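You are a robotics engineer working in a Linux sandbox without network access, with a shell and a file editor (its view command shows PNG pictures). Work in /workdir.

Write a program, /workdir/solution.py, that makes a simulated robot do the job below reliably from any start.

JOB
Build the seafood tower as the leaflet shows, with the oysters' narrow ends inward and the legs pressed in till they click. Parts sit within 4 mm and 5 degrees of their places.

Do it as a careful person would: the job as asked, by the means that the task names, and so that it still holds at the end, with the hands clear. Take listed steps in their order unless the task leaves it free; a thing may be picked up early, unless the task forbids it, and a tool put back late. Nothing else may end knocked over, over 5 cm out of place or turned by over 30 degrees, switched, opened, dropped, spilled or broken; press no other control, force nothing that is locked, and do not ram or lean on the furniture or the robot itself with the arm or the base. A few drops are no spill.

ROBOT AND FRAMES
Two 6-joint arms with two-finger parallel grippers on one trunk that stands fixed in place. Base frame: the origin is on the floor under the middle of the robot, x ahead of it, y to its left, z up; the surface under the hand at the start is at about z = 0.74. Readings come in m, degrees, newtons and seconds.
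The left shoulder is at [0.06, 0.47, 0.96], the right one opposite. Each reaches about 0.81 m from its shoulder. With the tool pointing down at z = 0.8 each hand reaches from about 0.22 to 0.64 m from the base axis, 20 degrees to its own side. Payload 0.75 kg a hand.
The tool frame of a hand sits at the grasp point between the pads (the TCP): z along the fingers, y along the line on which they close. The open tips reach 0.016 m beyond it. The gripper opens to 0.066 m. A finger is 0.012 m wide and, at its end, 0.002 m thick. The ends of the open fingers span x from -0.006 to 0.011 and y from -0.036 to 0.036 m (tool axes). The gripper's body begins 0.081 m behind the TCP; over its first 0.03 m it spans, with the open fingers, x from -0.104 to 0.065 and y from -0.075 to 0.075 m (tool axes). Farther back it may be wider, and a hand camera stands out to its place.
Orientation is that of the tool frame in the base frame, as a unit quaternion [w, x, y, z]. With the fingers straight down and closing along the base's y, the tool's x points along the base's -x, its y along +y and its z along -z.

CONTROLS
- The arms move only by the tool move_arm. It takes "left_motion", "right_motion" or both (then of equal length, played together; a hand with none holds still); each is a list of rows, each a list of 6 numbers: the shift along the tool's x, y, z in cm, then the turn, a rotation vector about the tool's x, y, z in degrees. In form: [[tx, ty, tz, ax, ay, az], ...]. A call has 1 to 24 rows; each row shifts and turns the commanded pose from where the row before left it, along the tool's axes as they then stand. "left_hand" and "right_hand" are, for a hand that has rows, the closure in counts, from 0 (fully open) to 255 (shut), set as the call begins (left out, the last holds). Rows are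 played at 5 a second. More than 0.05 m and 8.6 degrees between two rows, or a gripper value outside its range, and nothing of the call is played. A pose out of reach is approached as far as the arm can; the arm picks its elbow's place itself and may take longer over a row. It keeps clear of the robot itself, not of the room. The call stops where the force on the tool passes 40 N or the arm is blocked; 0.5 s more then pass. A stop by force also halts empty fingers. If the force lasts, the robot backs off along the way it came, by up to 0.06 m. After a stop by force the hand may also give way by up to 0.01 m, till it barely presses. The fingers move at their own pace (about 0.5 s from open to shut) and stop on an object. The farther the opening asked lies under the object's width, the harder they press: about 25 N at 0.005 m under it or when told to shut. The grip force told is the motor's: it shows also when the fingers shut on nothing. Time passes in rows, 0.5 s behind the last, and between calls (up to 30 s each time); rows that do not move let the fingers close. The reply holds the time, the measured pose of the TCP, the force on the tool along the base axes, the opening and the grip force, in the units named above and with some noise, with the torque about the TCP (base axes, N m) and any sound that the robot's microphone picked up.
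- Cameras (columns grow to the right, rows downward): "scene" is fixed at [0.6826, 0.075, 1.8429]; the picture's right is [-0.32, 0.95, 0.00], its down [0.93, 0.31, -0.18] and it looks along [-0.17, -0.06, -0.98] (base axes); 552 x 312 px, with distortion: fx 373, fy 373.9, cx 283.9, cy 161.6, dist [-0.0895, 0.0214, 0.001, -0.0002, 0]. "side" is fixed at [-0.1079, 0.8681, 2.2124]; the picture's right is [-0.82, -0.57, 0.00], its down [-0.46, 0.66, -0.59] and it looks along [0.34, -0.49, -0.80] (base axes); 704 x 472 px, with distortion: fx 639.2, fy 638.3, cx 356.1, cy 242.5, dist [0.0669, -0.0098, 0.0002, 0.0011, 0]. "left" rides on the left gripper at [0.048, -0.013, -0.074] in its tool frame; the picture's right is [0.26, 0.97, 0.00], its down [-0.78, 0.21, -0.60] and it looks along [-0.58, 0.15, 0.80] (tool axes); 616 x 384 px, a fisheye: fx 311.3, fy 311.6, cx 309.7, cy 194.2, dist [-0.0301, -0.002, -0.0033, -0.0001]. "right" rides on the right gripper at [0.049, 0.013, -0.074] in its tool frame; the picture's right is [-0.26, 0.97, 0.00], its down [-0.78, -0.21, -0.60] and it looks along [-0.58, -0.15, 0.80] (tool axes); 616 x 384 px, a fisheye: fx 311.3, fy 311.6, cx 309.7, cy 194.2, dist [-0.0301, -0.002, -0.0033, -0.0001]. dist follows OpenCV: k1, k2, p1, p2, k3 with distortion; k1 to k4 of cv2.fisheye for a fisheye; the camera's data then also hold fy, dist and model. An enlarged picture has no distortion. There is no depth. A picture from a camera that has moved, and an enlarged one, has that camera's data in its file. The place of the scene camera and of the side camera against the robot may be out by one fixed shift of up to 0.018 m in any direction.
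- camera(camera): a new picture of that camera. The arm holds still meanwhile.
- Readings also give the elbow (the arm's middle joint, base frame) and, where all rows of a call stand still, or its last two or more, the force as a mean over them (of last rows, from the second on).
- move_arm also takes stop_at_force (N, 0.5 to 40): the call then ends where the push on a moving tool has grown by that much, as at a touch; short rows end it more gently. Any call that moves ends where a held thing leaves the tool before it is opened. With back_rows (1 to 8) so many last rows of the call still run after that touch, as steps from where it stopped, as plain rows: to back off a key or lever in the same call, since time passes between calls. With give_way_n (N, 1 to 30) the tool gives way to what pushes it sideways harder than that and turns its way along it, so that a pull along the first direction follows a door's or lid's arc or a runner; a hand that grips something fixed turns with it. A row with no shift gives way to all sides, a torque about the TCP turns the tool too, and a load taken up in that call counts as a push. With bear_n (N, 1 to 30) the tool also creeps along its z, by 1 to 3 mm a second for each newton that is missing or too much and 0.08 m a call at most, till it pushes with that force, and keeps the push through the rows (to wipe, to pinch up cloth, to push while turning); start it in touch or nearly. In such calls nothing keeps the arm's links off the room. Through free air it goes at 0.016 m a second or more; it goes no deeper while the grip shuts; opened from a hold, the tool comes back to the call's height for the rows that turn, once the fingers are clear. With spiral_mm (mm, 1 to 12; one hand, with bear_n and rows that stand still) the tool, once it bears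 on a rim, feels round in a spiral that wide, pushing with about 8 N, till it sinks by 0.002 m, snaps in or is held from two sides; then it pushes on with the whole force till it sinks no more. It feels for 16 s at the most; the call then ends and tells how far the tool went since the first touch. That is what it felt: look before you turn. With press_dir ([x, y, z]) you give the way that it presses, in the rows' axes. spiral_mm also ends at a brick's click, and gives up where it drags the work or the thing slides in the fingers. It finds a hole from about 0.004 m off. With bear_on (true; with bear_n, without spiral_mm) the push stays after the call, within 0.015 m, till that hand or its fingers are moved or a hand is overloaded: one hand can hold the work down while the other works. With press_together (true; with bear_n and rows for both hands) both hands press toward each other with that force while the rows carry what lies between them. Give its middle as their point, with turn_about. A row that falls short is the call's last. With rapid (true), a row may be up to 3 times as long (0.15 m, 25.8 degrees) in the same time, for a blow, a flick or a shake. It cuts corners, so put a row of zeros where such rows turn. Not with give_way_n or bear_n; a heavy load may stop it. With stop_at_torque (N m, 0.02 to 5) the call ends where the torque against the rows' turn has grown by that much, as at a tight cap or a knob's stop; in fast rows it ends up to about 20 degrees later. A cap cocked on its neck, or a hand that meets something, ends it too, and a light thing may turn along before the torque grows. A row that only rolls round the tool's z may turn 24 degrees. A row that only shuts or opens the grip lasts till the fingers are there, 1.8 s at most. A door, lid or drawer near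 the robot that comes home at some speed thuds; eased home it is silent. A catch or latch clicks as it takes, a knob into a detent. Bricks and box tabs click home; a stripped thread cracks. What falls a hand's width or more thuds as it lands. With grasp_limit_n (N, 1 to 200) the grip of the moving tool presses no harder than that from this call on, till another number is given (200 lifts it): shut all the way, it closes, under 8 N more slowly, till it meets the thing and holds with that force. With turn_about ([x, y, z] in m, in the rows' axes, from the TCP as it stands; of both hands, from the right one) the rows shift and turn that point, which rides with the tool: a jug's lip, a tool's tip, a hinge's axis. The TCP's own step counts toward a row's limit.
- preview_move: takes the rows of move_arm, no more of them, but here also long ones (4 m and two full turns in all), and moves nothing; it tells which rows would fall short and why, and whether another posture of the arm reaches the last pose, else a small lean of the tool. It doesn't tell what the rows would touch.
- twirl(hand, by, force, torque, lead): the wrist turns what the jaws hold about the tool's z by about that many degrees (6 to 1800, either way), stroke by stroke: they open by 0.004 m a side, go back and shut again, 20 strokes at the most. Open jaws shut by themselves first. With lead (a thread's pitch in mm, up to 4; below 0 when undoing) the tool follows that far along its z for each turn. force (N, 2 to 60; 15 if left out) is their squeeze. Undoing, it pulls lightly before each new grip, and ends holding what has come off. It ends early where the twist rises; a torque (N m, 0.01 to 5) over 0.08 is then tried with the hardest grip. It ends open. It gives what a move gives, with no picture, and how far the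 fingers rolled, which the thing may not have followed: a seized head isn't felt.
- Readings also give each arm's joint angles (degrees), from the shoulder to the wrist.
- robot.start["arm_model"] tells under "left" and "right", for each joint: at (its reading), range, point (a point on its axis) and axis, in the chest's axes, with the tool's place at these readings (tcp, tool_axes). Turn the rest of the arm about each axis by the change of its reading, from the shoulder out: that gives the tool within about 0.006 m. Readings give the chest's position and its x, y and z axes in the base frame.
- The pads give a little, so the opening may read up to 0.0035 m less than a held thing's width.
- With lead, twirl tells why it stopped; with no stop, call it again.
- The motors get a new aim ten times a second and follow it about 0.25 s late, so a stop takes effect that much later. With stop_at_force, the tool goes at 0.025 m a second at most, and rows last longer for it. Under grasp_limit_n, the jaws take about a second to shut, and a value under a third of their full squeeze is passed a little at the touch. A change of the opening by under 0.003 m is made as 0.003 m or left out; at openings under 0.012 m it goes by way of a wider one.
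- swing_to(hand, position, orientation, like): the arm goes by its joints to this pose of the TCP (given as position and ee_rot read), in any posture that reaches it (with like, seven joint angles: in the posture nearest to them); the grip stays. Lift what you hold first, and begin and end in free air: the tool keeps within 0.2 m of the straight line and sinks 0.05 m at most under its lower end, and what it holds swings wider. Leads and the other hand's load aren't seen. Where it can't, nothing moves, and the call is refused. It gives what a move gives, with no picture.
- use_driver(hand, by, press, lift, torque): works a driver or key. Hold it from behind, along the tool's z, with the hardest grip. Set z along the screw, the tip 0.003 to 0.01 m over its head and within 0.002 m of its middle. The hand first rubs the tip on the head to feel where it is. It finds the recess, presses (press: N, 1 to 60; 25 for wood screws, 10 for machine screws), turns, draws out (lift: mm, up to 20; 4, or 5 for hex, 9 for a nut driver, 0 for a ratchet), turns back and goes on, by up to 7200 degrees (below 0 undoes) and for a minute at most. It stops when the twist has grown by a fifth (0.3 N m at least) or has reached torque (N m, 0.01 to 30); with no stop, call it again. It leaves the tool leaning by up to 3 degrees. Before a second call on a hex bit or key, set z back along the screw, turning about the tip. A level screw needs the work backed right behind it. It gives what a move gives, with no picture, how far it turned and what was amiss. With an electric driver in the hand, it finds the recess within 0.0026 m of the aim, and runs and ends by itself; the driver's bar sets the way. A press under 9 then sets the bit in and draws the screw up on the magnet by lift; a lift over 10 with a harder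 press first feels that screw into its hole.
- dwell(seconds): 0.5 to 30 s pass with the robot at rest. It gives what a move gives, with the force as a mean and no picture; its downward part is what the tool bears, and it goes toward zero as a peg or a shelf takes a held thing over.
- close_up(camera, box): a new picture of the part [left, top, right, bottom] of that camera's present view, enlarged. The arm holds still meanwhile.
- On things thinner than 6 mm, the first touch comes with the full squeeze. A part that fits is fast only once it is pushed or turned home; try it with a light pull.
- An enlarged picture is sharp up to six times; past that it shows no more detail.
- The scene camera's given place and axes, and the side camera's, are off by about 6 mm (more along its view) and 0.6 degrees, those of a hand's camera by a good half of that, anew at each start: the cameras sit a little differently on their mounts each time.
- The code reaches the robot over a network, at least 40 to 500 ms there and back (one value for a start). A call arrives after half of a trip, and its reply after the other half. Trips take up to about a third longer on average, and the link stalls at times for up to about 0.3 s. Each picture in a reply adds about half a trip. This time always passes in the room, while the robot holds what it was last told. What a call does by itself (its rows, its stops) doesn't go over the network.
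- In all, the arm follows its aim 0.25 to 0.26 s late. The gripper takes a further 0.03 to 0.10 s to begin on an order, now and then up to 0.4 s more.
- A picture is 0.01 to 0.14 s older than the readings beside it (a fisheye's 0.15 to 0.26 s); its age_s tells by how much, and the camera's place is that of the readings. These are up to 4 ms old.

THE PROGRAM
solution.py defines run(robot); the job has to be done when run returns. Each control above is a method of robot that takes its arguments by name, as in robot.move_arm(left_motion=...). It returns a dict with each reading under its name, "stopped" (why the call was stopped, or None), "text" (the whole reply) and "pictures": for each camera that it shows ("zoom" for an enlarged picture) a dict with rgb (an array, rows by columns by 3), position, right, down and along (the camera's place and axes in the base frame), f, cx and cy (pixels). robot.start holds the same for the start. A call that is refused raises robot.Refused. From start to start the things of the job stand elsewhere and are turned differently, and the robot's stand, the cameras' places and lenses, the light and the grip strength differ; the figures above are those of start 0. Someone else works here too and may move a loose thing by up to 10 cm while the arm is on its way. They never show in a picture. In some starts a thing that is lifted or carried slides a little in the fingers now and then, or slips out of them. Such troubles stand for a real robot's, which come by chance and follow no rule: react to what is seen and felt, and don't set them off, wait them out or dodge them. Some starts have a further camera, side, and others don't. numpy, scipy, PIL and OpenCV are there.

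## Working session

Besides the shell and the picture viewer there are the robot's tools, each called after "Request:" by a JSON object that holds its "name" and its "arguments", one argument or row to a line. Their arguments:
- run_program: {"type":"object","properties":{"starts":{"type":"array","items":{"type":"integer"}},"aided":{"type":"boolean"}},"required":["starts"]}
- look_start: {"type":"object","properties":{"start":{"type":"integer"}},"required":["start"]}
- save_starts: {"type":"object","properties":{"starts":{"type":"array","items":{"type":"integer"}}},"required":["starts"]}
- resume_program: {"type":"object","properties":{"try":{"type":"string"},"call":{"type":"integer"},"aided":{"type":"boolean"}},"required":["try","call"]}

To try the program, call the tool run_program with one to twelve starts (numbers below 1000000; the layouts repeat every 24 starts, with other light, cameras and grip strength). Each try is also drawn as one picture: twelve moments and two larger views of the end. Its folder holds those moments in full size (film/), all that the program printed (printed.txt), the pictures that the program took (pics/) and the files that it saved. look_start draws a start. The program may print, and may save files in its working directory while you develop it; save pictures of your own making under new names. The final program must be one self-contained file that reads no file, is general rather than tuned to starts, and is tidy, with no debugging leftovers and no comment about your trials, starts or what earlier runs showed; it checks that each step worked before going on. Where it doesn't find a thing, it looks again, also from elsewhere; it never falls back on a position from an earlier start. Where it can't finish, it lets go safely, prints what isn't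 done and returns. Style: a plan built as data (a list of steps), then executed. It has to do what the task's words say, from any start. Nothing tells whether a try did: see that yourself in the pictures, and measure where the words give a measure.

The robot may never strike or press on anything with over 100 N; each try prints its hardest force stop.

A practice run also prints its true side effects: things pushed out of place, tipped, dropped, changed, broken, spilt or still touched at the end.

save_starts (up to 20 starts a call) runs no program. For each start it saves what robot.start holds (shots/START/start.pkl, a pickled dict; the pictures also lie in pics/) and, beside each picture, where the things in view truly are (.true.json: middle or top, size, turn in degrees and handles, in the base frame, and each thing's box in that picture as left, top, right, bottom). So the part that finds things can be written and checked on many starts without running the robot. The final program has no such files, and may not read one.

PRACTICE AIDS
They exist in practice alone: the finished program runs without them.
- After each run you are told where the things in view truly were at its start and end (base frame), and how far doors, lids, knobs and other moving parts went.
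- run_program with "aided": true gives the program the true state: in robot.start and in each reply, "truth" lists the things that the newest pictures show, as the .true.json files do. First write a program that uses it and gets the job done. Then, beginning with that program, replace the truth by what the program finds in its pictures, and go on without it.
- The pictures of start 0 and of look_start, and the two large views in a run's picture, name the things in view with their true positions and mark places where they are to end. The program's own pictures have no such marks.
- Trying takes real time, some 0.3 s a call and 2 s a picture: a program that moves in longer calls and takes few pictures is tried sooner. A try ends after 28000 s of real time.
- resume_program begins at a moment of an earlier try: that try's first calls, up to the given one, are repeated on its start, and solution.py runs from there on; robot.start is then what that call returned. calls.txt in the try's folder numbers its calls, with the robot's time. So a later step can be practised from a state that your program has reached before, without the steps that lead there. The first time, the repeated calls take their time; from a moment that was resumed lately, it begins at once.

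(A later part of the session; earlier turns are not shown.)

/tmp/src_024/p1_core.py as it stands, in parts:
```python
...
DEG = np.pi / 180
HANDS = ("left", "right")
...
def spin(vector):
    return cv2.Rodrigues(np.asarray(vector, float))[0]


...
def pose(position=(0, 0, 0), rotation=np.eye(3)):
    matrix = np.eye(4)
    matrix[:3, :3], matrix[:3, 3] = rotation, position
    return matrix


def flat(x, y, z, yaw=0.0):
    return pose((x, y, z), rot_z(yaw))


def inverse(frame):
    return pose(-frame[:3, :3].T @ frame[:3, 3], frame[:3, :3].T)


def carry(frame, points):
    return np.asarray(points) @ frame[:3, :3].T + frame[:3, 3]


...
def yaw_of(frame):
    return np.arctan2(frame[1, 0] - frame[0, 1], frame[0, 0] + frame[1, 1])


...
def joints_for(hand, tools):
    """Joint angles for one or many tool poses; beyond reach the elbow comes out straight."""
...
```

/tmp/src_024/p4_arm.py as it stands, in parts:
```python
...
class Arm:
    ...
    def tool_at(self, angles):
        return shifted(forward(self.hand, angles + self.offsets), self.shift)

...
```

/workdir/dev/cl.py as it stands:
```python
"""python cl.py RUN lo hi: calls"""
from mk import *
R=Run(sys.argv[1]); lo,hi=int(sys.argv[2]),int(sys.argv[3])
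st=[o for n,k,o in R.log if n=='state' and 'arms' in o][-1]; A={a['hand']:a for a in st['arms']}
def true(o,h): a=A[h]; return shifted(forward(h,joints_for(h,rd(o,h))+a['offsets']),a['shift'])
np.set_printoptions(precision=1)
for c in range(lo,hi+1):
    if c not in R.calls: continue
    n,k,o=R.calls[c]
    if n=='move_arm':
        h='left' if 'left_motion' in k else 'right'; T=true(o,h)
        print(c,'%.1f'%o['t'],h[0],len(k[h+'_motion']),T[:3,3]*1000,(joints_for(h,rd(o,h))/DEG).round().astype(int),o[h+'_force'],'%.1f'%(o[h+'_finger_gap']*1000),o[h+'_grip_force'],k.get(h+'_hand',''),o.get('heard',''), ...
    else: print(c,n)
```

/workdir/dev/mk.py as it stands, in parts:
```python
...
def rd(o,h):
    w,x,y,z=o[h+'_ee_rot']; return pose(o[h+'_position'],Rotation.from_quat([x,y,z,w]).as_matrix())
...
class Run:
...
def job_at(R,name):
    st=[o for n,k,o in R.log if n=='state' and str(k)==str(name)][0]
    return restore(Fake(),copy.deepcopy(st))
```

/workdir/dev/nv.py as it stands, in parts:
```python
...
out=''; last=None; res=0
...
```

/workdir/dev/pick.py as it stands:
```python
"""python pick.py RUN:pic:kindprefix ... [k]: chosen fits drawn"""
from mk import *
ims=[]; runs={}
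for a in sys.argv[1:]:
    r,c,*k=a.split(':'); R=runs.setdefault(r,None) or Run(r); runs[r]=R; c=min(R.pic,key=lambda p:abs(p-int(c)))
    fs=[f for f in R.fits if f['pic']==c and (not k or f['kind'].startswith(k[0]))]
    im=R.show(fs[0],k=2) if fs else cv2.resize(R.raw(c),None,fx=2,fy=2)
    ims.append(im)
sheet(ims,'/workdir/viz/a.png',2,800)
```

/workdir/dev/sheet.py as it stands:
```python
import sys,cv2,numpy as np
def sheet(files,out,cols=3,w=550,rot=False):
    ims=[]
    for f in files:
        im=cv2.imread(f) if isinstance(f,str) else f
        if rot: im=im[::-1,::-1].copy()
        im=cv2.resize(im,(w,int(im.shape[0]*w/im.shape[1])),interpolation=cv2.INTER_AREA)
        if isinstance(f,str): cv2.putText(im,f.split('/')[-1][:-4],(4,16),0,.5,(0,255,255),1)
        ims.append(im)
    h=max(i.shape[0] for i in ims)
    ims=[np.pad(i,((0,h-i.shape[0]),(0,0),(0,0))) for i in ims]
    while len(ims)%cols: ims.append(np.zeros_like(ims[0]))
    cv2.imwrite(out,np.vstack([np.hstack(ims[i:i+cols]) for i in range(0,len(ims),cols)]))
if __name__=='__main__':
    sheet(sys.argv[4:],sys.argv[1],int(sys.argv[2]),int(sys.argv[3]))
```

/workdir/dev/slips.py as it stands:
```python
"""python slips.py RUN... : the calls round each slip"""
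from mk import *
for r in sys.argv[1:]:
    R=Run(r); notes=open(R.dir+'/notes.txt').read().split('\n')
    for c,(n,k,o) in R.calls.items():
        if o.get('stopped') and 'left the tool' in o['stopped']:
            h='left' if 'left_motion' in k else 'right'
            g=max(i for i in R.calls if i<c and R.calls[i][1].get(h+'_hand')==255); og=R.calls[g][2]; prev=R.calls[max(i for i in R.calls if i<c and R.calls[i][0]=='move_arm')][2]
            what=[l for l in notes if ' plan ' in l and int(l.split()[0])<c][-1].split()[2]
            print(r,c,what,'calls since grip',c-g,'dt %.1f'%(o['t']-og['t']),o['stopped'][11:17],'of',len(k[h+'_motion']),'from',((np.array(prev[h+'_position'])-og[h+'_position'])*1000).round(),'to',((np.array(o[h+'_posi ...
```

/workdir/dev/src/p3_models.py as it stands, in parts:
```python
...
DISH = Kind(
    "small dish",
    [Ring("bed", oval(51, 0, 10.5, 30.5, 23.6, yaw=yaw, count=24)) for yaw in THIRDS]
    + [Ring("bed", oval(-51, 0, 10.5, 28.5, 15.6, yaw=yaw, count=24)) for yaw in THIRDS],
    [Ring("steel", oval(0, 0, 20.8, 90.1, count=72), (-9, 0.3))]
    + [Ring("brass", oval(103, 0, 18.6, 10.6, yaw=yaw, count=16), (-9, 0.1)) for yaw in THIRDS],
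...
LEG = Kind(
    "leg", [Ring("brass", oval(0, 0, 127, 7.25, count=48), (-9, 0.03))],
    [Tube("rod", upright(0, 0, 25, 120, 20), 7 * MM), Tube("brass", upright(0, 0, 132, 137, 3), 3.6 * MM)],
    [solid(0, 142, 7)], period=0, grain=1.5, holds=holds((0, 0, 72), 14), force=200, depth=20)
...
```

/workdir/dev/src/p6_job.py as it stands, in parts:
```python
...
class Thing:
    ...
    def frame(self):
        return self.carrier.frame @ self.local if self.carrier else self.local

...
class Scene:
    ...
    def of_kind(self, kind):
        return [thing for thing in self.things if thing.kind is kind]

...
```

View /workdir/viz/a.png

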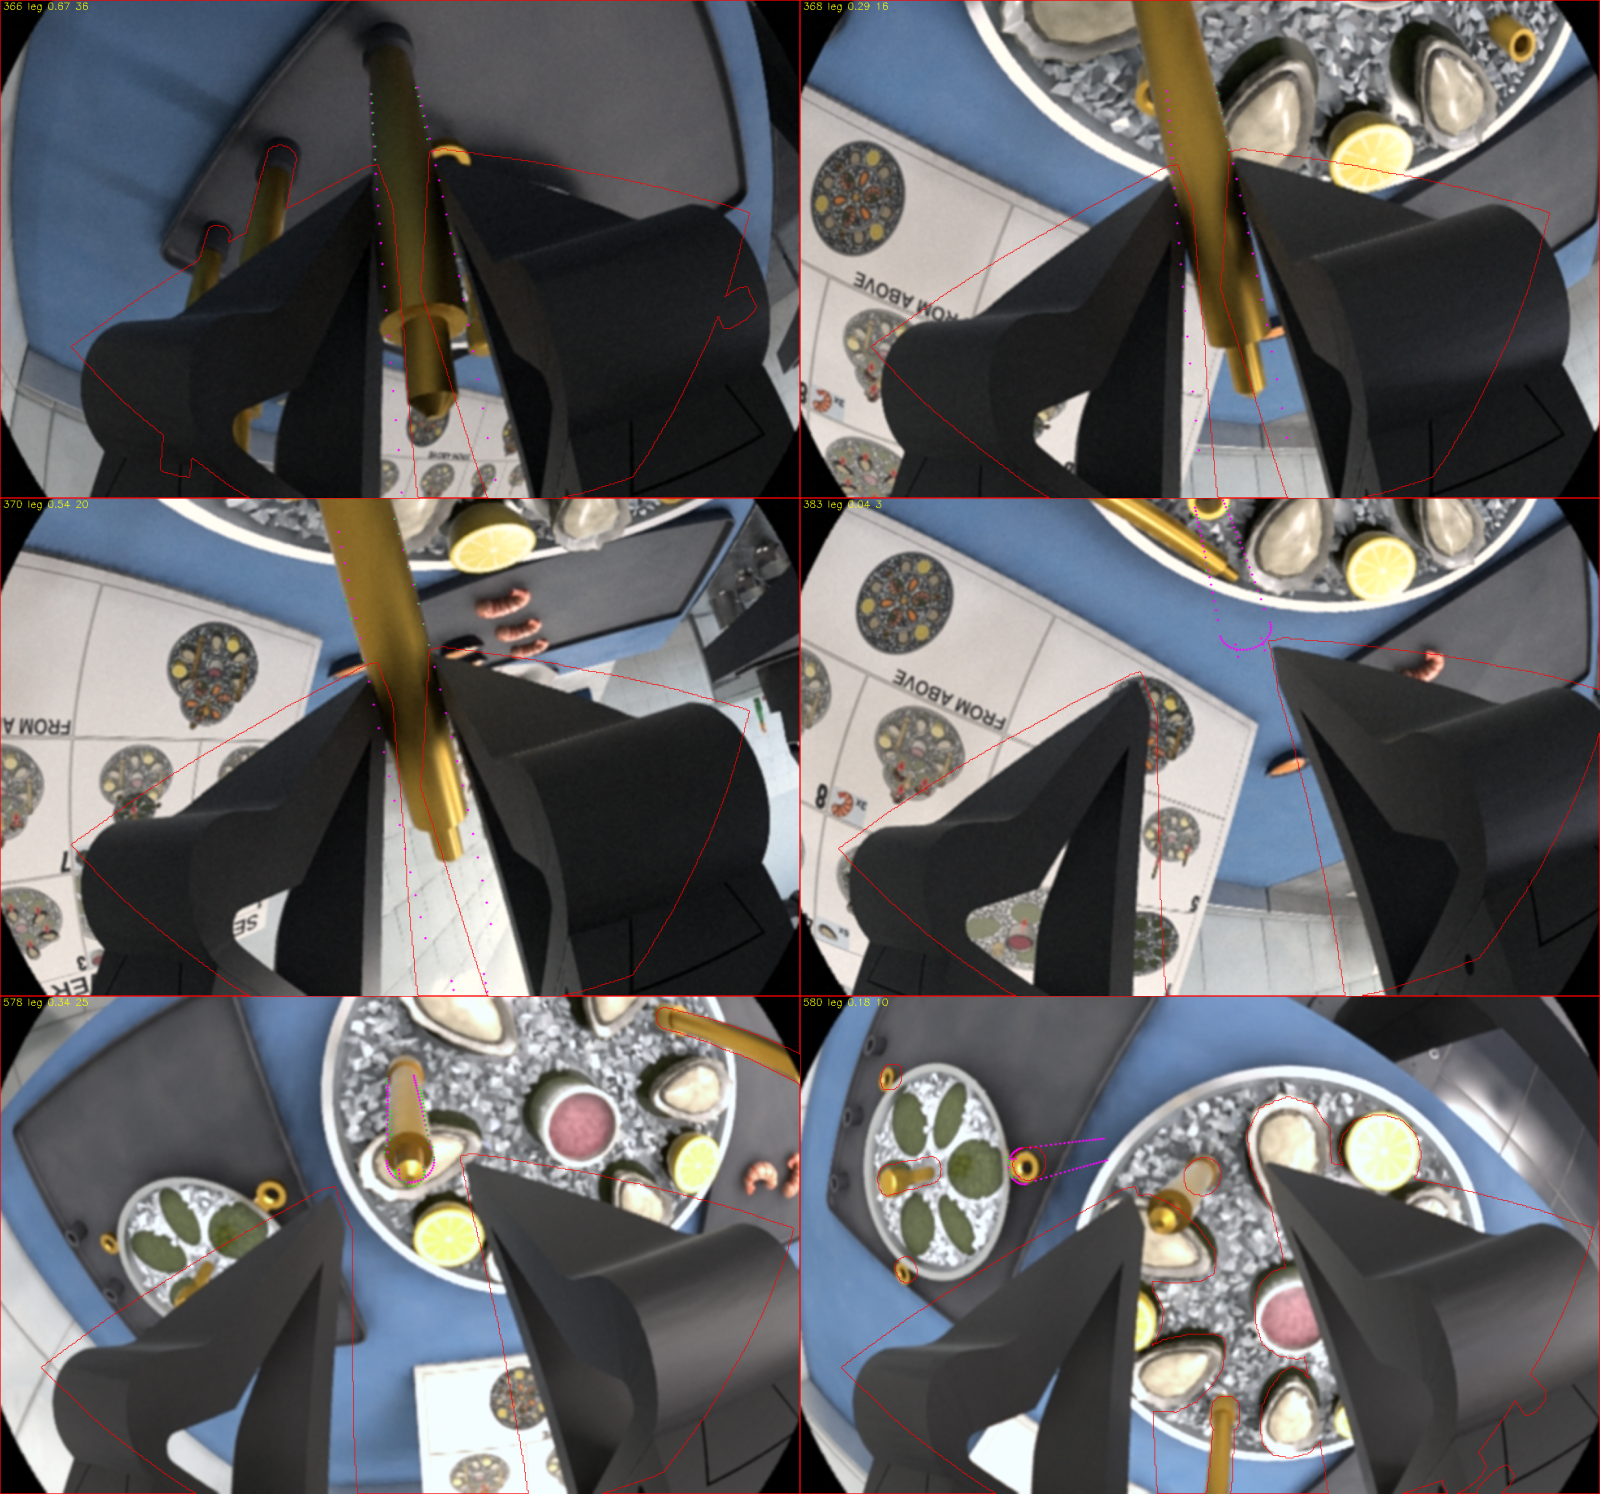

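```bash
cd /workdir/dev; export OMP_NUM_THREADS=1; cat >> mk.py <<'E'
def path_of(R,c,arm):
    """true poses commanded in call c, as shifts from the pose before"""
    n,k,o=R.calls[c]; h=arm.hand; prev=R.calls[max(i for i in R.calls if i<c and R.calls[i][0]=='move_arm')][2]; T=rd(prev,h); out=[]
    for r in k[h+'_motion']: T=T@pose(np.array(r[:3])/100,spin(np.array(r[3:])*DEG)); out.append(arm.tool_at(joints_for(h,T)))
    return out
E
cat > t_a.py <<'E'
from mk import *
R=Run('025_start54'); job=job_at(R,353); arm=job.arms[0]
print([(t.frame[:3,3]*1000).round() for t in job.of_kind(DISH)+job.of_kind(LEG)])
f=[f for f in R.fits if f['pic']==366][0]; held=inverse(f['frame']@inverse(arm.mount))@f['out']
for T in path_of(R,367,arm)[:17]: print(((T@held)[:3,3]*1000).round(), round(yaw_of(T[:3,:3]@np.diag([-1,1,-1]))/DEG))
E
python t_a.py; python nv.py 025_start56 | grep " prawn" | cut -c1-330;  python nv.py 025_start62 | grep " mussel" | cut -c1-430; python nv.py 025_start52 | tail -7| cut -c1-330
```

```text
[array([ 492., -334.,  744.]), array([ 421., -472.,  743.]), array([ 499., -474.,  743.]), array([ 573., -474.,  743.])]
[ 422. -481.  777.] 60
[ 422. -481.  782.] 60
[ 422. -481.  784.] 60
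[ 422. -467.  777.] 60
[ 427. -441.  778.] 60
[ 435. -403.  780.] 60
[ 442. -364.  782.] 60
[ 450. -325.  784.] 60
[ 456. -287.  785.] 60
[ 464. -249.  787.] 60
[ 471. -210.  789.] 60
[ 479. -172.  791.] 59
[ 487. -133.  793.] 59
[494. -95. 795.] 59
[499. -69. 796.] 59
[502. -57. 797.] 59
[502. -57. 797.] 59
487 prawn L 42 0 24 60 G30 >13 >12 sm49/21@501 =pr3.4/-1 =pr3.4/-1
507 prawn R 5 0 1 2 pick2.7 G30 >0 >0
532 prawn L -40 0 22 75 G30 >43 pr0/0@547 >29 !!562 the prawn was not where it had been
562 prawn L 37 0 20 74 G30 >45 >33 place2.2 [0.8 -2 6.9] pr35/17@589 !!597 the prawn was not where it had been !!655 no prawn is to be found !!714 no prawn is to be found !!773 no prawn is to be found !!832 no prawn is to be found !!891 no prawn is to be found !!950 no prawn is to be found !!1009 no prawn is to be found !!1068 n
582 mussel L -37 -5 36 97 G26 >42 H[8 0 -5] [1 -22 2] >REST93 mu28/12@598 H[-6 0 8] [-2 23 -2] >18 >6 mu0/0@608 !!616 the mussel was not where it had been
616 mussel L -30 0 14 58 G29 >40 H[-2 -1 3] [0 8 0] >31 place3.4 [2.3 -1.1 12.9] place3.2 [1.8 -1.2 12.7] place3.1 [1.2 -1.1 12.5] mu0/0@646 !!654 the mussel was not where it had been
654 mussel L -40 0 37 80 G26 >38 mu7/2@670 mu0/0@672 >REST4 mu0/0@675 mu0/0@677 H[-4 1 7] [-3 15 -30] >REST9 mu0/0@679 mu25/2@681 >REST0
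688 mussel L -29 10 48 121 mu53/25@691 !!698 the mussel was not where it had been
698 mussel L -30 0 29 89 G26 >54 mu0/0@710 mu0/0@712 >REST7 mu0/0@715 mu0/0@717 >REST7
722 mussel L -40 0 55 113 mu50/23@725 !!732 the mussel was not where it had been
732 mussel L 25 0 17 111 G26 >REST94 >REST84
750 mussel R -5 0 7 14 G25 >16 H[0 0 2] [0 5 -2] >6 place5.2 [5.2 -1.3 6.1] =mu3.2/-6 =mu3.2/-6
774 mussel R 0 0 6 12 mu15/9@778 !!785 the mussel was not where it had been !!845 no mussel is to be found !!904 no mussel is to be found !!963 no mussel is to be found !!1022 no mussel is to be found !!1081 no mussel is to be found !!1140 no mussel is to be found !!1199 no mussel is to be found !!1258 no mussel is to be found !!1317 no mussel is to be found !!1376 no mussel is to be found !!1435 no mussel is to be found EVALs
790 mussel L 30 0 81 247 G54 >REST110 >REST93
812 mussel R -20 0 9 16 G26 >10 >0 =pr6.5/5 =mu2.4/1 =pr6.4/4 mu0/0@840 =pr6.8/5 =pr6.8/5
845 prawn R 15 0 38 50 G47 !!859 the fingers did not get round the prawn =pr7.1/3
859 prawn R -15 0 37 49 G47 !!870 the fingers did not get round the prawn =pr6.7/4
870 prawn L -20 0 38 51 G46 !!883 the fingers did not get round the prawn =pr6.7/4
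883 prawn R 5 0 38 53 pick3.9 G31 >7 >8 sm49/24@900 place2 [-0.2 0.1 -0.1] sm52/36@908 =mu2.8/-10 mu0/0@915 =mu3.7/-10 =mu3.7/-10
920 mussel R 0 0 6 12 G30 !!930 the right arm stopped in row 5 (right hand): the held thing left the tool; the commanded p !!999 no mussel is to be found !!1058 no mussel is to be found !!1117 no mussel is to be found !!1176 no mussel is to be found !!1235 no mussel is to be found !!1294 no mussel is to be found !!1353 no mussel
```

```bash
cd /workdir/dev; export OMP_NUM_THREADS=1; cat > tr.py <<'E'
"""python tr.py RUN name lo hi: changes of the truth of things so named"""
from mk import *
R=Run(sys.argv[1]); seen=set()
for c,(n,k,o) in R.calls.items():
    T=o.get('truth') or []; T=T['things'] if isinstance(T,dict) else T
    for t in T:
        if any(w in t['name'] for w in sys.argv[2].split(',')):
            key=(t['name'][:2],*np.round(np.array(t['centre'])*1000).astype(int).tolist(),round(t['yaw']),t['tilt'])
            if key not in seen and int(sys.argv[3])<=c<=int(sys.argv[4]): print(c,*key,end=' | ')
            seen.add(key)
print()
E
python tr.py 025_start54 lemon,oyster,dish,platter 355 400; python tr.py 025_start62 platter,pot 1 800;  python tr.py 025_start56 pot,platter 80 800; python tr.py 025_start53 platter,prawn 1 800
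```

```text
367 oy 514 -105 771 -46 0 | 367 le 475 -115 775 -73 14 | 367 sm 504 -339 777 -90 0 | 369 oy 515 -105 771 -47 0 | 369 le 473 -118 777 -62 2 | 370 le 473 -118 776 -62 1 | 371 le 471 -120 774 -62 13 | 374 oy 517 -107 771 -47 0 | 375 oy 517 -109 771 -47 0 | 377 oy 348 -107 771 -148 0 | 377 oy 516 -109 771 -46 0 | 378 oy 516 -110 773 -45 6 | 379 oy 515 -109 774 -42 9 | 380 oy 516 -107 771 -42 0 | 
1 la 400 -59 760 -89 0 | 1 sa 294 -472 761 -92 0 | 59 sa 293 -473 761 -91 0 | 61 sa 292 -473 790 -91 0 | 62 sa 293 -473 790 -91 0 | 63 sa 400 -64 793 -90 1 | 64 sa 401 -63 793 -90 1 | 65 sa 399 -56 786 -90 1 | 66 sa 400 -55 782 -90 1 | 67 sa 399 -57 782 -90 1 | 68 sa 400 -56 782 -90 1 | 69 sa 401 -56 781 -90 4 | 70 sa 400 -57 780 -91 7 | 71 sa 400 -57 780 -90 7 | 359 la 399 -59 760 -89 0 | 645 la 396 -53 760 -89 0 | 645 sa 396 -52 780 -91 7 | 
438 sa 394 -51 780 -90 8 | 
1 la 428 -54 760 -86 0 | 1 pr 511 344 752 5 0 | 1 pr 511 261 752 -6 0 | 141 la 427 -55 760 -86 0 | 260 pr 512 344 752 5 0 | 262 pr 512 341 752 6 0 | 262 pr 512 257 752 -5 0 | 265 pr 513 341 752 6 0 | 265 pr 513 258 752 -5 0 | 272 pr 514 341 752 6 0 | 272 pr 513 257 752 -5 0 | 273 pr 517 339 752 6 0 | 273 pr 516 255 752 -6 0 | 274 pr 517 255 752 -6 0 | 275 pr 517 336 752 6 0 | 275 pr 517 253 752 -5 0 | 276 pr 517 252 752 -5 0 | 278 pr 518 336 752 6 0 | 278 pr 518 253 752 -5 0 | 287 pr 517 334 752 6 0 | 287 pr 518 250 752 -5 0 | 290 pr 519 336 752 6 0 | 290 pr 518 252 752 -5 0 | 297 pr 519 252 752 -5 0 | 298 pr 520 335 752 6 0 | 298 pr 520 251 752 -5 0 | 300 pr 520 332 752 6 0 | 300 pr 520 249 752 -5 0 | 303 pr 522 332 752 6 0 | 303 pr 522 249 752 -5 0 | 312 pr 521 330 752 7 0 | 312 pr 522 246 752 -5 0 | 313 pr 522 330 752 7 0 | 315 pr 523 331 752 6 0 | 315 pr 523 247 752 -5 0 | 323 pr 524 330 752 6 0 | 323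 pr 524 247 752 -5 0 | 324 pr 525 330 752 6 0 | 324 pr 525 246 752 -5 0 | 325 pr 525 327 752 6 0 | 325 pr 525 244 752 -5 0 | 326 pr 525 326 752 6 0 | 327 pr 525 243 752 -5 0 | 328 pr 526 243 752 -5 0 | 329 pr 526 326 752 6 0 | 352 pr 527 326 752 6 0 | 352 pr 526 243 752 -6 0 | 353 pr 527 243 752 -6 0 | 354 pr 526 323 752 6 0 | 354 pr 526 240 752 -6 0 | 355 pr 526 322 752 6 0 | 355 pr 526 239 752 -6 0 | 356 pr 527 321 752 6 0 | 356 pr 527 238 752 -6 0 | 357 pr 527 320 752 6 0 | 357 pr 527 237 752 -6 0 | 366 pr 528 320 752 6 0 | 366 pr 528 237 752 -6 0 | 367 pr 528 317 752 6 0 | 367 pr 528 234 752 -6 0 | 383 pr 527 313 752 7 0 | 383 pr 528 230 752 -5 0 | 385 pr 527 312 752 7 0 | 385 pr 528 229 752 -5 0 | 445 la 428 -55 760 -86 0 | 
```

```bash
cd /workdir/dev; export OMP_NUM_THREADS=1; python nv.py 025_start53 240 400 | sed 's/>>stops so far[^N]*N//g' | cut -c1-260; python cl.py 025_start53 253 264 | cut -c1-120; grep -n "passed its limit" /workdir/runs/025_start63/notes.txt | cut -c1-60 | head -1
```

```text
 G42 oy81 H[0 0 -1] [-1 0 0] >19 oy78 H[0 0 0] [0 0 0] >6 pl86 place1.2 [-1.1 -0.3 0] pl86 oy84 =oy2.0/-0
252 oyster L 0 0 0 6 oy92 pick5.5 G50 !!266 the fingers did not get round the oyster
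266 oyster L -10 0 9 17 oy93 pick6.4 G49 !!279 the fingers did not get round the oyster
279 oyster L 10 0 2 21 oy92 pick5.7 G50 !!291 the fingers did not get round the oyster
291 oyster L 5 5 16 32 oy92 pick6.4 G51 !!303 the left arm stopped in row 1 (left hand): the force on the tool passed its limit at 45 N 
303 oyster L -5 5 19 36 oy90 pick6.4 G49 !!316 the fingers did not get round the oyster
316 oyster L 0 0 15 36 oy89 pick4.9 G48 oy30/24@331 >6 oy33/27@333 oy30/24@335 >REST0 oy34/28@337 oy29/23@339 >REST0 place0.2 [1.4 -1.1 0.5]
344 oyster L 15 5 22 42 oy89 pick5.8 G50 !!358 the fingers did not get round the oyster
358 oyster L -10 0 21 45 oy23/21@361 !!361 the oyster was not where it had been
361 oyster L -32 0 25 40 oy79 pick1.6 G44 !!369 the left arm stopped in row 6 (left hand): the held thing left the tool; the commanded pos
374 oyster L 30 0 23 42 oy95 pick1.5 G43 oy16/14@386 H[-15 1 6] [4 28 3] >10 oy51/43@391 H[0 0 0] [1 0 1] >0 pl68 place1.4 [0 0 -2] pl68 oy85 =oy2.8/-3 oy67 =oy2.0/1 =oy2.2/-1 sa96 =sa0.7/0 oy80 =oy2.8/0 =oy3.1/-3
253 526.0 l 13 [364.  233.2 829.5] [-37  18 114   0  50 -58] [2.9, -2.5, -0.1] 51.0 0.0   
254 529.0 l 12 [327.9 345.6 820.4] [-23   7 134   0  41  -1] [1.2, -0.5, -0.5] 51.0 0.1   
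255 530.0 l 1 [327.4 345.  820.4] [-23   7 134   0  41  -1] [-0.8, -0.4, -0.5] 60.2 0.1 23  
256 camera
257 532.4 l 7 [328.6 346.9 787.9] [-23  13 134   1  35  -1] [-1.5, 0.5, 0.0] 60.2 0.1   
258 534.3 l 7 [329.2 347.6 773.2] [-23  16 134   1  32  -1] [-0.8, 1.2, -2.0] 60.2 0.0   
259 536.3 l 7 [331.6 347.1 768.3] [-23  17 134   1  30  -1] [-4.5, 1.9, 17.9] 59.8 0.0   
260 538.3 l 7 [332.  346.9 768.4] [-23  16 134   1  30  -1] [-6.6, 3.3, 21.1] 60.2 0.0   
261 540.3 l 7 [332.2 346.8 768.5] [-22  17 134   1  30  -1] [-6.8, 4.2, 26.7] 60.2 0.8   
262 541.3 l 1 [334.3 347.1 768.8] [-22  17 134   1  30   0] [-5.9, 3.8, 22.2] 49.6 0.9 66  
263 543.3 l 7 [334.5 347.  768.6] [-22  17 134   1  30  -1] [-6.8, 3.4, 25.2] 49.3 0.0   
264 545.3 l 7 [334.6 346.8 768.5] [-22  17 134   1  30  -1] [-5.9, 5.2, 35.6] 49.6 1.1   
381:296   >> stops so far: 1, the hardest at 51 N | stopped 
```

```bash
cd /workdir/dev; export OMP_NUM_THREADS=1; python nv.py 025_start63 283 300 | sed 's/>>stops so far[^N]*N//g' | cut -c1-260; python cl.py 025_start63 287 297 | cut -c1-120; python pick.py 025_start53:256:oy 025_start53:331:oy 025_start63:289:oy 025_start62:64:sa
```

```text
 place0.4 [0.7 -0.1 3.2] pl85 oy84 =oy2.6/3
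286 oyster L 5 0 3 10 oy92 !!296 the left arm stopped in row 3 (left hand): the force on the tool passed its limit at 51 N 
296 oyster L -5 0 10 17 oy88
287 626.8 l 13 [319.3 220.5 831. ] [-39  17 115  -5  51 -53] [2.5, -1.9, -1.6] 50.0 0.0   
288 630.0 l 13 [263.9 351.2 820.9] [-27   3 140  -1  43   5] [0.5, -0.4, -0.7] 50.0 0.1   
289 631.1 l 1 [264.  351.1 820.8] [-27   3 140  -1  43   5] [1.3, -0.6, 0.3] 59.8 0.0 23  
290 camera
291 633.3 l 7 [262.2 356.9 787. ] [-26   9 141   0  36   5] [-1.7, 0.1, -0.1] 59.8 0.0   
292 635.3 l 7 [264.3 353.6 788.5] [-26   9 141   0  36   4] [-1.5, 0.6, -0.3] 59.8 0.1   
293 637.3 l 7 [261.7 355.7 772.2] [-26  13 141   0  32   4] [1.5, -0.4, -3.2] 59.8 0.0   
294 639.3 l 7 [262.3 355.6 768.6] [-27  13 142   1  31   4] [-3.5, 1.6, 22.1] 59.8 0.0   
295 641.3 l 7 [262.6 355.8 768.5] [-26  13 142   0  31   4] [-6.7, 2.5, 33.5] 59.6 0.1   
296 642.4 l 7 [262.5 355.6 768.9] [-26  13 142   0  31   4] [-0.9, -0.8, 5.6] 59.6 0.0   stopped in row 3 (left hand): t
297 645.5 l 11 [256.7 358.7 817.8] [-25  -3 148  -2  31   7] [2.5, -0.2, -0.6] 59.8 0.0   
```

View /workdir/viz/a.png

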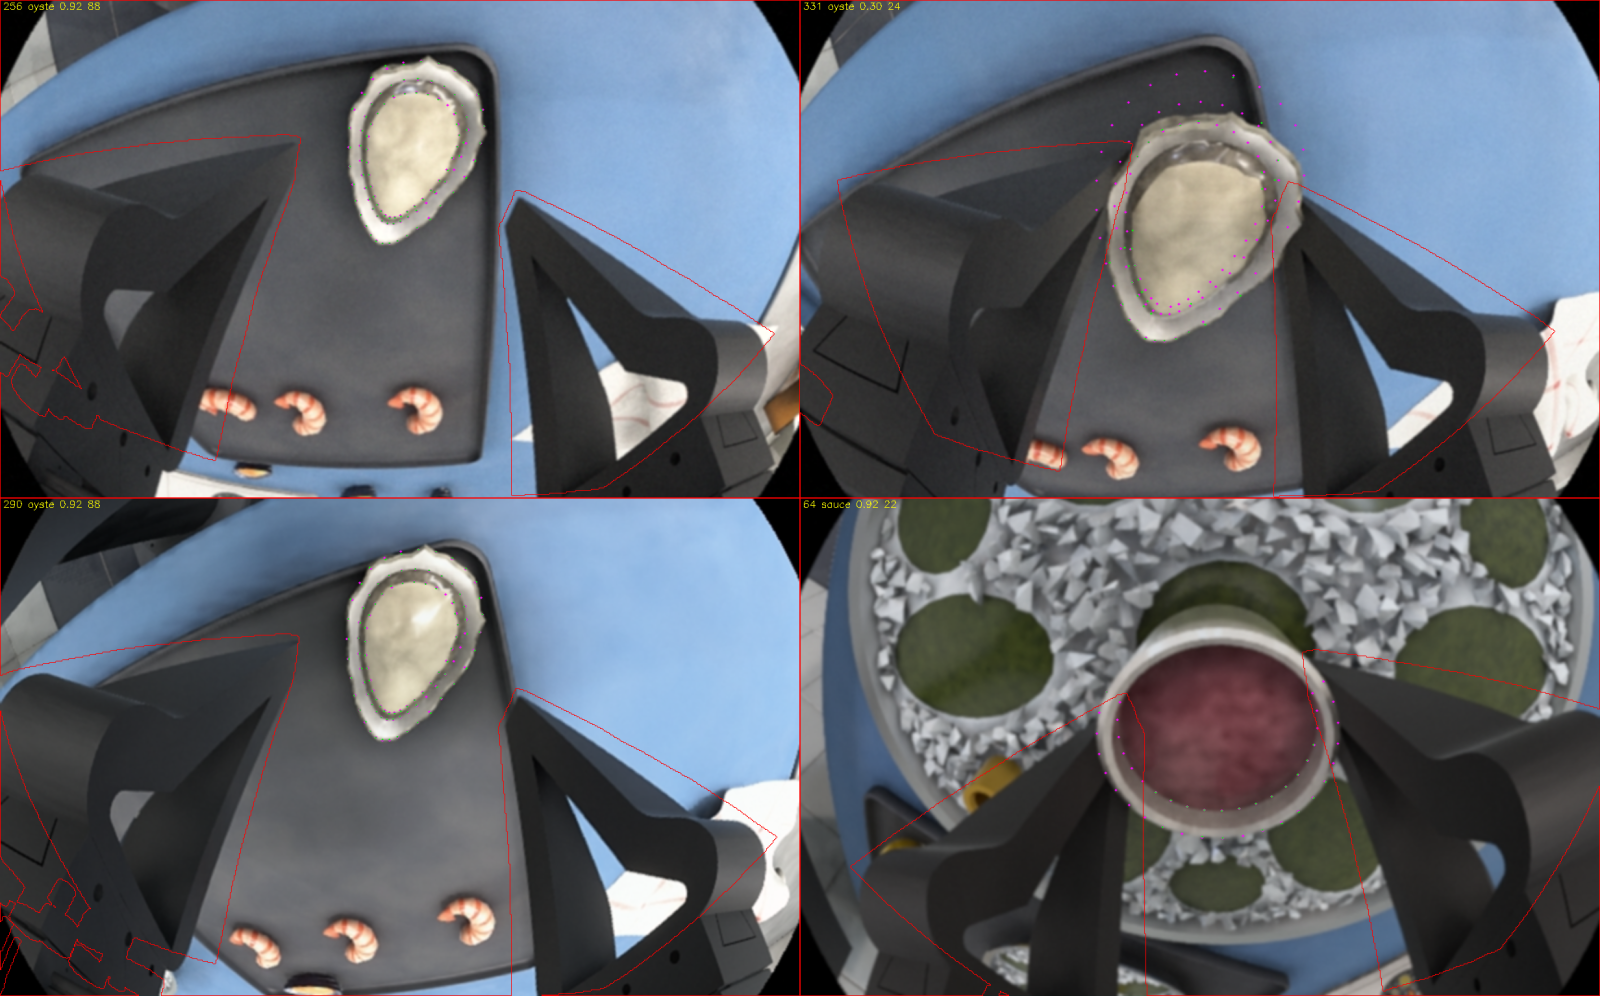

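```bash
cd /workdir/dev; export OMP_NUM_THREADS=1; cat > t_a.py <<'E'
from mk import *
for d in sorted(glob.glob('/workdir/runs/02[345]*')):
    R=Run(d.split('/')[-1]); notes=open(d+'/notes.txt').read().split('\n')
    i=[i for i,l in enumerate(notes) if 'plan sauce' in l][-1]; pl=[l for l in notes[i:] if ' place ' in l][0]; c=int(pl.split()[0]); out=[]
    for cc in (c-1,c,c+4):
        T=R.calls[cc][2]['truth']; T=T['things'] if isinstance(T,dict) else T
        p=[t for t in T if 'platter' in t['name']][0]; s=[t for t in T if 'sauce' in t['name']][0]
        out.append((*((np.array(s['centre'])-p['centre']-[0,0,.017])*1000).round().astype(int).tolist(),s['tilt']))
    res=[l for l in notes[i:] if 'result sa' in l][0]
    print(d[-7:],pl.split('place')[1],out,res.split('result sa')[1])
E
python t_a.py
```

```text
_start0  0.38 [-0.18 -0.9  -0.71] [(-1, 0, 5, 1), (-1, -1, 0, 0), (-1, -1, 0, 0)]  [-0.56 -0.66 -0.92] [  0.09  -0.3  104.89]
_start1  0.26 [1.28 1.21 0.43] [(-1, 0, 5, 1), (0, 2, 1, 1), (0, 1, 0, 0)]  [ 0.1   1.4  -0.97] [ 0.23  0.3  -0.07]
start26  0.78 [ 0.87 -0.98 -0.48] [(-1, -1, 5, 1), (0, -2, 0, 1), (1, -1, 0, 0)]  [ 1.38 -1.1  -1.06] [-0.13  0.08 -0.15]
start35  1.10 [0.17 0.63 0.29] [(1, 0, 3, 1), (0, 1, 1, 1), (0, 0, 0, 0)]  [ 0.01  0.54 -0.67] [-0.02  0.14 -0.14]
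start37  0.78 [-0.07  1.53  0.35] [(1, 1, 6, 0), (0, 2, 1, 0), (0, 2, 0, 0)]  [ 1.31  1.48 -0.68] [ -0.17   0.09 -29.89]
start47  0.88 [0.49 1.28 0.87] [(0, -1, 2, 2), (0, 1, 1, 1), (0, 1, 0, 0)]  [-0.07  1.63 -0.56] [-0.03  0.11  0.  ]
start51  1.04 [2.63 2.46 3.18] [(0, 2, 8, 2), (2, 4, 5, 1), (-1, 1, 0, 0)]  [-1.43  1.59 -1.08] [0.2  0.33 0.06]
start52  0.81 [2.48 3.09 4.68] [(1, 1, 5, 0), (2, 4, 5, 1), (1, 2, 0, 0)]  [ 0.92  1.56 -0.67] [-0.06 -0.11  0.04]
start53  0.43 [ 1.75  0.12 -0.81] [(-2, -1, 7, 2), (0, -1, 1, 2), (0, -1, 0, 0)]  [ 0.33  0.29 -0.76] [ 0.05 -0.09 -0.35]
start54  0.67 [ 0.72  0.82 -0.03] [(0, -1, 5, 1), (1, 0, 0, 0), (1, 0, 0, 0)]  [ 0.92  0.21 -1.04] [-0.06 -0.03 -0.14]
start55  1.11 [-0.83  0.55 -0.77] [(0, 1, 6, 1), (0, 1, 0, 1), (0, 1, 0, 0)]  [-0.67  0.91 -0.48] [0.08 0.16 0.23]
start56  0.58 [1.85 0.88 0.23] [(0, 1, 4, 1), (1, 2, 1, 0), (2, 3, 5, 0)]  [0.78 1.75 1.66] [ 0.19 -0.03 -0.12]
start58  1.17 [-0.13 -0.23 -1.07] [(-2, 0, 5, 1), (0, 0, 0, 0), (-1, 1, 0, 0)]  [-1.13  0.97 -0.96] [0.19 0.29 0.12]
start60  1.10 [ 0.26  1.57 -0.83] [(0, 1, 7, 0), (0, 2, 0, 0), (0, 2, 0, 0)]  [-0.34  1.41 -1.11] [ -0.02   0.32 -59.97]
start62  1.71 [0.34 0.9  1.67] [(0, 3, 5, 1), (1, 3, 4, 4), (0, 2, 3, 7)]  [0.73 1.47 0.67] [ 0.21 -0.1  -0.  ]
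start63  1.26 [-1.47 -0.25  0.12] [(-1, 2, 5, 1), (-2, 1, 1, 1), (-1, 0, 0, 0)]  [-1.24  0.18 -0.81] [-0.03  0.19  0.03]
start64  1.27 [-1.38 -0.84 -0.81] [(0, 1, 5, 1), (-2, -1, 0, 0), (-2, -1, 0, 0)]  [-1.68 -1.   -1.01] [-0.23  0.22  0.25]
start65  0.71 [ 0.39  1.33 -0.64] [(-1, 0, 4, 1), (-1, 1, 0, 1), (-1, 1, 0, 0)]  [-0.61  1.27 -0.58] [ 0.07 -0.07  0.07]
```

```bash
cd /workdir/dev; export OMP_NUM_THREADS=1; cat > t_a.py <<'E'
from mk import *
rows=[]
for d in sorted(glob.glob('/workdir/runs/02[45]*')):
    R=Run(d.split('/')[-1]); seen=set()
    for c,(n,k,o) in R.calls.items():
        if n=='move_arm' and any(0<k.get(h+'_hand',0)<255 for h in HANDS) and c+1 in R.calls and R.calls[c-1][0]=='move_arm' and R.calls[c-1][2][('left' if 'left_motion' in k else 'right')+'_grip_force']>3:
            T=R.calls[c+1][2].get('truth'); T=T['things'] if isinstance(T,dict) else T
            p=[t for t in T if 'platter' in t['name']]; h='left' if 'left_motion' in k else 'right'
            if not p: continue
            P=flat(*p[0]['centre'][:2],.74,(p[0]['yaw']+90)*DEG)
            for t in T:
                if t['name'] in('oyster','lemon half') and np.linalg.norm(np.array(t['centre'][:2])-o[h+'_position'][:2])<.035:
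                    q=carry(inverse(P),t['centre'])*1000
                    if np.hypot(*q[:2])<150: rows.append((t['name'][:2],round(np.hypot(*q[:2])),round(np.arctan2(q[1],q[0])/DEG)%360,round(q[2])-31,t['tilt']))
print(len(rows)); print([r for r in rows if r[3]>0 or r[4]>1]); print([r for r in rows if r[0]=='oy' and abs(r[2]%60-30)>4 and not(r[3]>0 or r[4]>1)])
E
python t_a.py; python cl.py 025_start56 66 73; python tr.py 025_start56 pot 60 80
```

```text
192
[('oy', 100, 172, 5, 0), ('oy', 98, 153, 3, 8), ('le', 112, 179, 1, 1), ('le', 112, 61, 1, 0), ('le', 113, 180, 1, 0), ('oy', 96, 150, 5, 0), ('oy', 91, 169, 5, 0), ('oy', 93, 149, 4, 4), ('oy', 90, 169, 5, 0), ('le', 111, 177, 3, 13), ('le', 110, 61, 1, 1), ('oy', 96, 168, 5, 0), ('oy', 97, 167, 5, 0), ('le', 114, 60, 1, 2), ('le', 111, 299, 1, 0), ('oy', 99, 167, 5, 0), ('oy', 98, 167, 5, 0), ('oy', 100, 152, 3, 8), ('oy', 98, 166, 5, 0), ('le', 111, 179, 1, 0), ('oy', 96, 168, 5, 0), ('oy', 95, 168, 5, 0), ('oy', 96, 167, 5, 0), ('le', 112, 301, 1, 0), ('oy', 96, 155, 3, 11), ('oy', 95, 155, 3, 10), ('oy', 97, 154, 3, 8), ('oy', 95, 155, 3, 10), ('oy', 97, 153, 3, 7), ('le', 112, 299, 1, 0), ('oy', 99, 168, 5, 0), ('oy', 97, 169, 5, 0), ('oy', 99, 168, 5, 0), ('le', 111, 299, 1, 0), ('oy', 94, 156, 3, 11), ('le', 114, 59, 1, 1), ('oy', 93, 165, 5, 0), ('oy', 98, 166, 5, 0), ('oy', 99, 151, 3, 9), ('oy', 98, 165, 5, 0), ('le', 113, 181, 1, 0), ('oy', 99, 168, 5, 0), ('oy', 98, 168, 5, 0), ('oy', 98, 152, 3, 6), ('oy', 99, 168, 5, 0), ('le', 113, 179, 1, 0), ('oy', 98, 166, 5, 0), ('oy', 98, 166, 5, 0), ('le', 113, 61, 1, 0), ('le', 113, 179, 1, 0), ('oy', 98, 166, 5, 0), ('oy', 100, 152, 3, 6), ('oy', 97, 166, 5, 0), ('le', 113, 176, 3, 13)]
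[]
66 170.9 r 7 [421.1 -53.1 788.3] [51 48 67  2 63 94] [-0.6, 0.8, -0.7] 46.0 15.7   
67 172.9 r 7 [420.  -53.6 793.2] [51 48 68  2 63 94] [0.2, -0.4, -1.1] 46.0 15.0   
68 175.0 r 7 [421.1 -51.8 792.3] [51 48 67  2 63 94] [-3.1, -2.5, 0.5] 46.0 14.9   
69 177.1 r 7 [418.8 -54.2 793.1] [51 48 68  2 64 94] [0.2, -0.3, -1.3] 46.0 15.3   
70 179.3 r 7 [421.2 -52.  792.2] [51 48 67  2 63 94] [-2.5, -1.3, -0.4] 46.0 15.0   
71 180.4 r 1 [421.4 -52.1 792.2] [51 48 67  2 63 94] [-0.2, -0.3, -0.1] 55.4 0.0 43  
72 183.0 r 10 [424.6 -55.  847.9] [50 43 66  2 69 95] [-0.4, 0.9, -0.3] 55.4 0.0   
73 camera
60 sa 285 -470 788 -90 0 | 62 sa 393 -59 791 -91 2 | 64 sa 394 -50 790 -91 0 | 65 sa 393 -52 781 -91 1 | 66 sa 394 -51 778 -91 0 | 67 sa 394 -52 783 -91 0 | 68 sa 395 -50 782 -91 0 | 69 sa 392 -52 783 -91 1 | 71 sa 394 -51 780 -91 7 | 72 sa 395 -51 780 -90 8 | 
```

```bash
cd /workdir/dev; export OMP_NUM_THREADS=1; python slips.py $(ls /workdir/runs | grep ^025) | cut -c5-; for r in $(ls /workdir/runs | grep ^025); do python nv.py $r | grep "H\[" | grep -v " leg " | sed "s/^/${r:9} /; s/>>stops[^N]*N//g; s/ =[^ ]*//g; s/ !!.*//" | cut -c1-150; done
```

```text
start52 306 oyster calls since grip 2 dt 3.2 row 5  of 9 from [0. 0. 0.] to [-0. -0. 28.] gap 50>26 
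start52 319 oyster calls since grip 2 dt 3.1 row 5  of 9 from [0. 0. 0.] to [ 1.  1. 30.] gap 50>29 
start52 930 mussel calls since grip 2 dt 2.5 row 5  of 9 from [0. 0. 0.] to [-0. -0. 25.] gap 30>20 
start53 143 oyster calls since grip 2 dt 2.0 row 4  of 9 from [0. 0. 0.] to [ 0. -1. 19.] gap 48>44 
start53 369 oyster calls since grip 2 dt 2.5 row 6  of 9 from [0. 0. 0.] to [ 0.  0. 28.] gap 44>32 
start55 675 mussel calls since grip 4 dt 7.8 row 11 of 17 from [ 3.  0. 30.] to [  5. -49. 208.] gap 25>0 thud
start58 569 mussel calls since grip 2 dt 3.9 row 9  of 9 from [0. 0. 0.] to [-3.  0. 22.] gap 26>0 
start64 99 oyster calls since grip 2 dt 3.3 row 6  of 9 from [0. 0. 0.] to [-2. -1. 27.] gap 49>31 
start64 113 oyster calls since grip 2 dt 3.0 row 6  of 9 from [0. 0. 0.] to [ 2.  0. 31.] gap 48>29 
51 52 sauce pot R 5 0 5 6 G46 >0 H[0 0 4] [0 0 0] >0
53 108 oyster L 0 0 0 76 G42 >REST81 H[1 0 2] [0 -4 0] >REST82 >REST83
53 134 oyster R -5 0 7 14 G48
53 374 oyster L 30 0 23 42 G43 oy16/14@386 H[-15 1 6] [4 28 3] >10 oy51/43@391 >0
54 90 oyster R 5 0 1 8 G42 H[-1 1 2] [0 7 2] >16 >6
54 129 oyster R 0 0 0 6 G42 H[-1 0 2] [-3 4 0] >19 >6
54 170 oyster R 20 0 7 24 G43 H[-1 1 2] [-1 6 0] >9 >6 place2 [0.9 -0.6 -0.5]
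54 214 oyster R 0 0 0 6 G42 H[-2 -2 2] [-4 3 -2] >22 >6
55 145 oyster R -30 0 14 33 G43 H[-1 0 3] [1 6 4] >15 >6
55 244 oyster R 0 0 6 12 G48 H[-4 2 -4] [5 -1 1] >0 >0
58 123 oyster R 0 0 0 6 G42 H[-1 -2 2] [-4 3 -2] >18 >6
58 165 oyster L 5 -5 10 31 G43 >25 H[1 1 0] [2 -5 -1] >14
58 513 prawn L 0 0 0 0 G30 H[-4 0 0] [0 1 0] >14 >0 sm35/20@528
60 641 mussel L 10 5 25 74 G32 mu53/32@653 H[3 0 -10] [-6 -10 -7] >13 >0
62 153 oyster R 20 0 7 20 G43 H[-2 2 1] [0 5 1] >15 >6
62 582 mussel L -37 -5 36 97 G26 >42 H[8 0 -5] [1 -22 2] >REST93 mu28/12@598 H[-6 0 8] [-2 23 -2] >18 >6 mu0/0@608
62 616 mussel L -30 0 14 58 G29 >40 H[-2 -1 3] [0 8 0] >31 place3.4 [2.3 -1.1 12.9] place3.2 [1.8 -1.2 12.7] place3.1 [1.2 -1.1 12.5] mu0/0@646
62 654 mussel L -40 0 37 80 G26 >38 mu7/2@670 mu0/0@672 >REST4 mu0/0@675 mu0/0@677 H[-4 1 7] [-3 15 -30] >REST9 mu0/0@679 mu25/2@681 >REST0
62 750 mussel R -5 0 7 14 G25 >16 H[0 0 2] [0 5 -2] >6 place5.2 [5.2 -1.3 6.1]
64 209 oyster R 0 0 0 94 G41 H[1 0 -3] [2 -4 -1] >REST94 >REST94
64 615 prawn L -5 0 4 82 G31 >REST93 H[0 0 0] [0 4 2] >REST84
65 257 oyster L 15 0 4 16 G42 H[1 1 5] [1 0 -1] >19 >6
65 360 lemon half L -20 0 7 25 G44 le28/11@370 >21 le41/15@372 H[-1 2 4] [12 4 0] >9 >6
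65 634 prawn R -5 0 1 2 pick2.9 G32 H[-1 1 -1] [-1 4 1] >5 >8
65 737 mussel L 32 0 75 220 G29 H[-1 0 -3] [1 1 7] >REST89 >REST89
```

```bash
cd /workdir/dev; export OMP_NUM_THREADS=1; python - <<'E'
from mk import *
for r,lo,hi in (('025_start56',550,563),('025_start62',590,617),('025_start55',675,690),('025_start52',930,945)):
    R=Run(r); print(r,[(c,[(f['kind'][:2],round(f['share'],2),f['matched']) for f in R.fits if f['pic']==c][:4]) for c in R.pic if lo<=c<=hi])
E
python pick.py 025_start56:556:pr 025_start56:559:pr 025_start62:596:mu 025_start62:611:mu 025_start55:681:mu 025_start52:936:mu; python nv.py 025_start64 | tail -3 | cut -c1-250; python tr.py 025_start56 prawn 540 565
```

```text
025_start56 [(555, [('sm', 0.87, 73), ('pr', 0.71, 5), ('pr', 0.4, 14), ('pr', 0.32, 11)]), (557, [('pr', 0.0, 0), ('pr', 0.71, 10), ('pr', 0.0, 0), ('pr', 0.0, 0)]), (559, [('pr', 0.0, 0), ('pr', 0.0, 0), ('pr', 0.91, 10), ('pr', 0.33, 8)]), (562, [('pr', 0.78, 18), ('pr', 0.0, 0), ('pr', 0.0, 0), ('pr', 0.0, 0)])]
025_start62 [(592, [('mu', 1.0, 31)]), (595, [('mu', 1.0, 6), ('mu', 0.0, 0), ('mu', 1.0, 5), ('mu', 1.0, 5)]), (598, [('mu', 0.28, 12), ('mu', 0.2, 7), ('mu', 0.44, 19), ('mu', 0.36, 16)]), (601, [('mu', 1.0, 16), ('sm', 0.8, 28)]), (608, [('sm', 0.59, 36), ('mu', 0.0, 0), ('mu', 0.0, 0), ('mu', 0.0, 0)]), (611, [('mu', 0.0, 0), ('mu', 1.0, 13), ('mu', 0.0, 0), ('mu', 0.5, 9)]), (613, [('mu', 0.0, 0), ('mu', 0.94, 15), ('mu', 0.0, 0), ('mu', 0.56, 10)]), (616, [('mu', 1.0, 35), ('mu', 0.0, 0), ('mu', 0.5, 19), ('mu', 0.47, 19)])]
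025_start55 [(679, [('mu', 0.0, 0), ('mu', 0.0, 0), ('mu', 0.0, 0)]), (681, [('mu', 1.0, 60), ('mu', 0.28, 17), ('mu', 0.25, 15), ('mu', 0.33, 9)]), (684, [('mu', 1.0, 39), ('mu', 0.73, 24), ('mu', 0.56, 28), ('mu', 0.37, 21)]), (687, [('mu', 1.0, 47)])]
025_start52 [(934, [('mu', 0.97, 31), ('mu', 0.0, 0), ('mu', 0.0, 0), ('mu', 0.0, 0)]), (936, [('mu', 1.0, 35), ('mu', 0.0, 0), ('mu', 0.0, 0), ('mu', 0.0, 0)]), (939, [('mu', 1.0, 28), ('mu', 1.0, 28), ('mu', 0.0, 0), ('mu', 0.73, 8)]), (943, [('mu', 0.0, 0)]), (945, [('mu', 0.23, 13), ('mu', 0.0, 0), ('mu', 0.0, 0), ('mu', 0.0, 0)])]
714 mussel L 20 -5 29 81 !!714 no free way for the left hand
714 mussel L 20 -5 29 81 !!714 no free way for the left hand
714 mussel L 20 -5 29 81 !!714 no free way for the left hand EVALsa1 2.2mm 0deg z0 t0 | oy6 2.1mm 3deg z0 t0 | le3 2.1mm 0deg z0 t0 | sm1 1.5mm 0deg z0 t0 | pr2 2.4mm 1deg z2 t0 | mu2 345.6mm 168deg z141 t0 ENDreal 1765.1 cpu 87.9
541 pr 458 273 753 -3 0 | 543 pr 459 272 782 -3 1 | 545 pr 432 24 956 -67 1 | 546 pr 367 -97 905 -121 2 | 548 pr 362 -90 945 -121 2 | 550 pr 370 -100 903 -122 3 | 551 pr 370 -101 892 -121 3 | 552 pr 370 -100 893 -122 3 | 553 pr 370 -100 892 -123 0 | 
```

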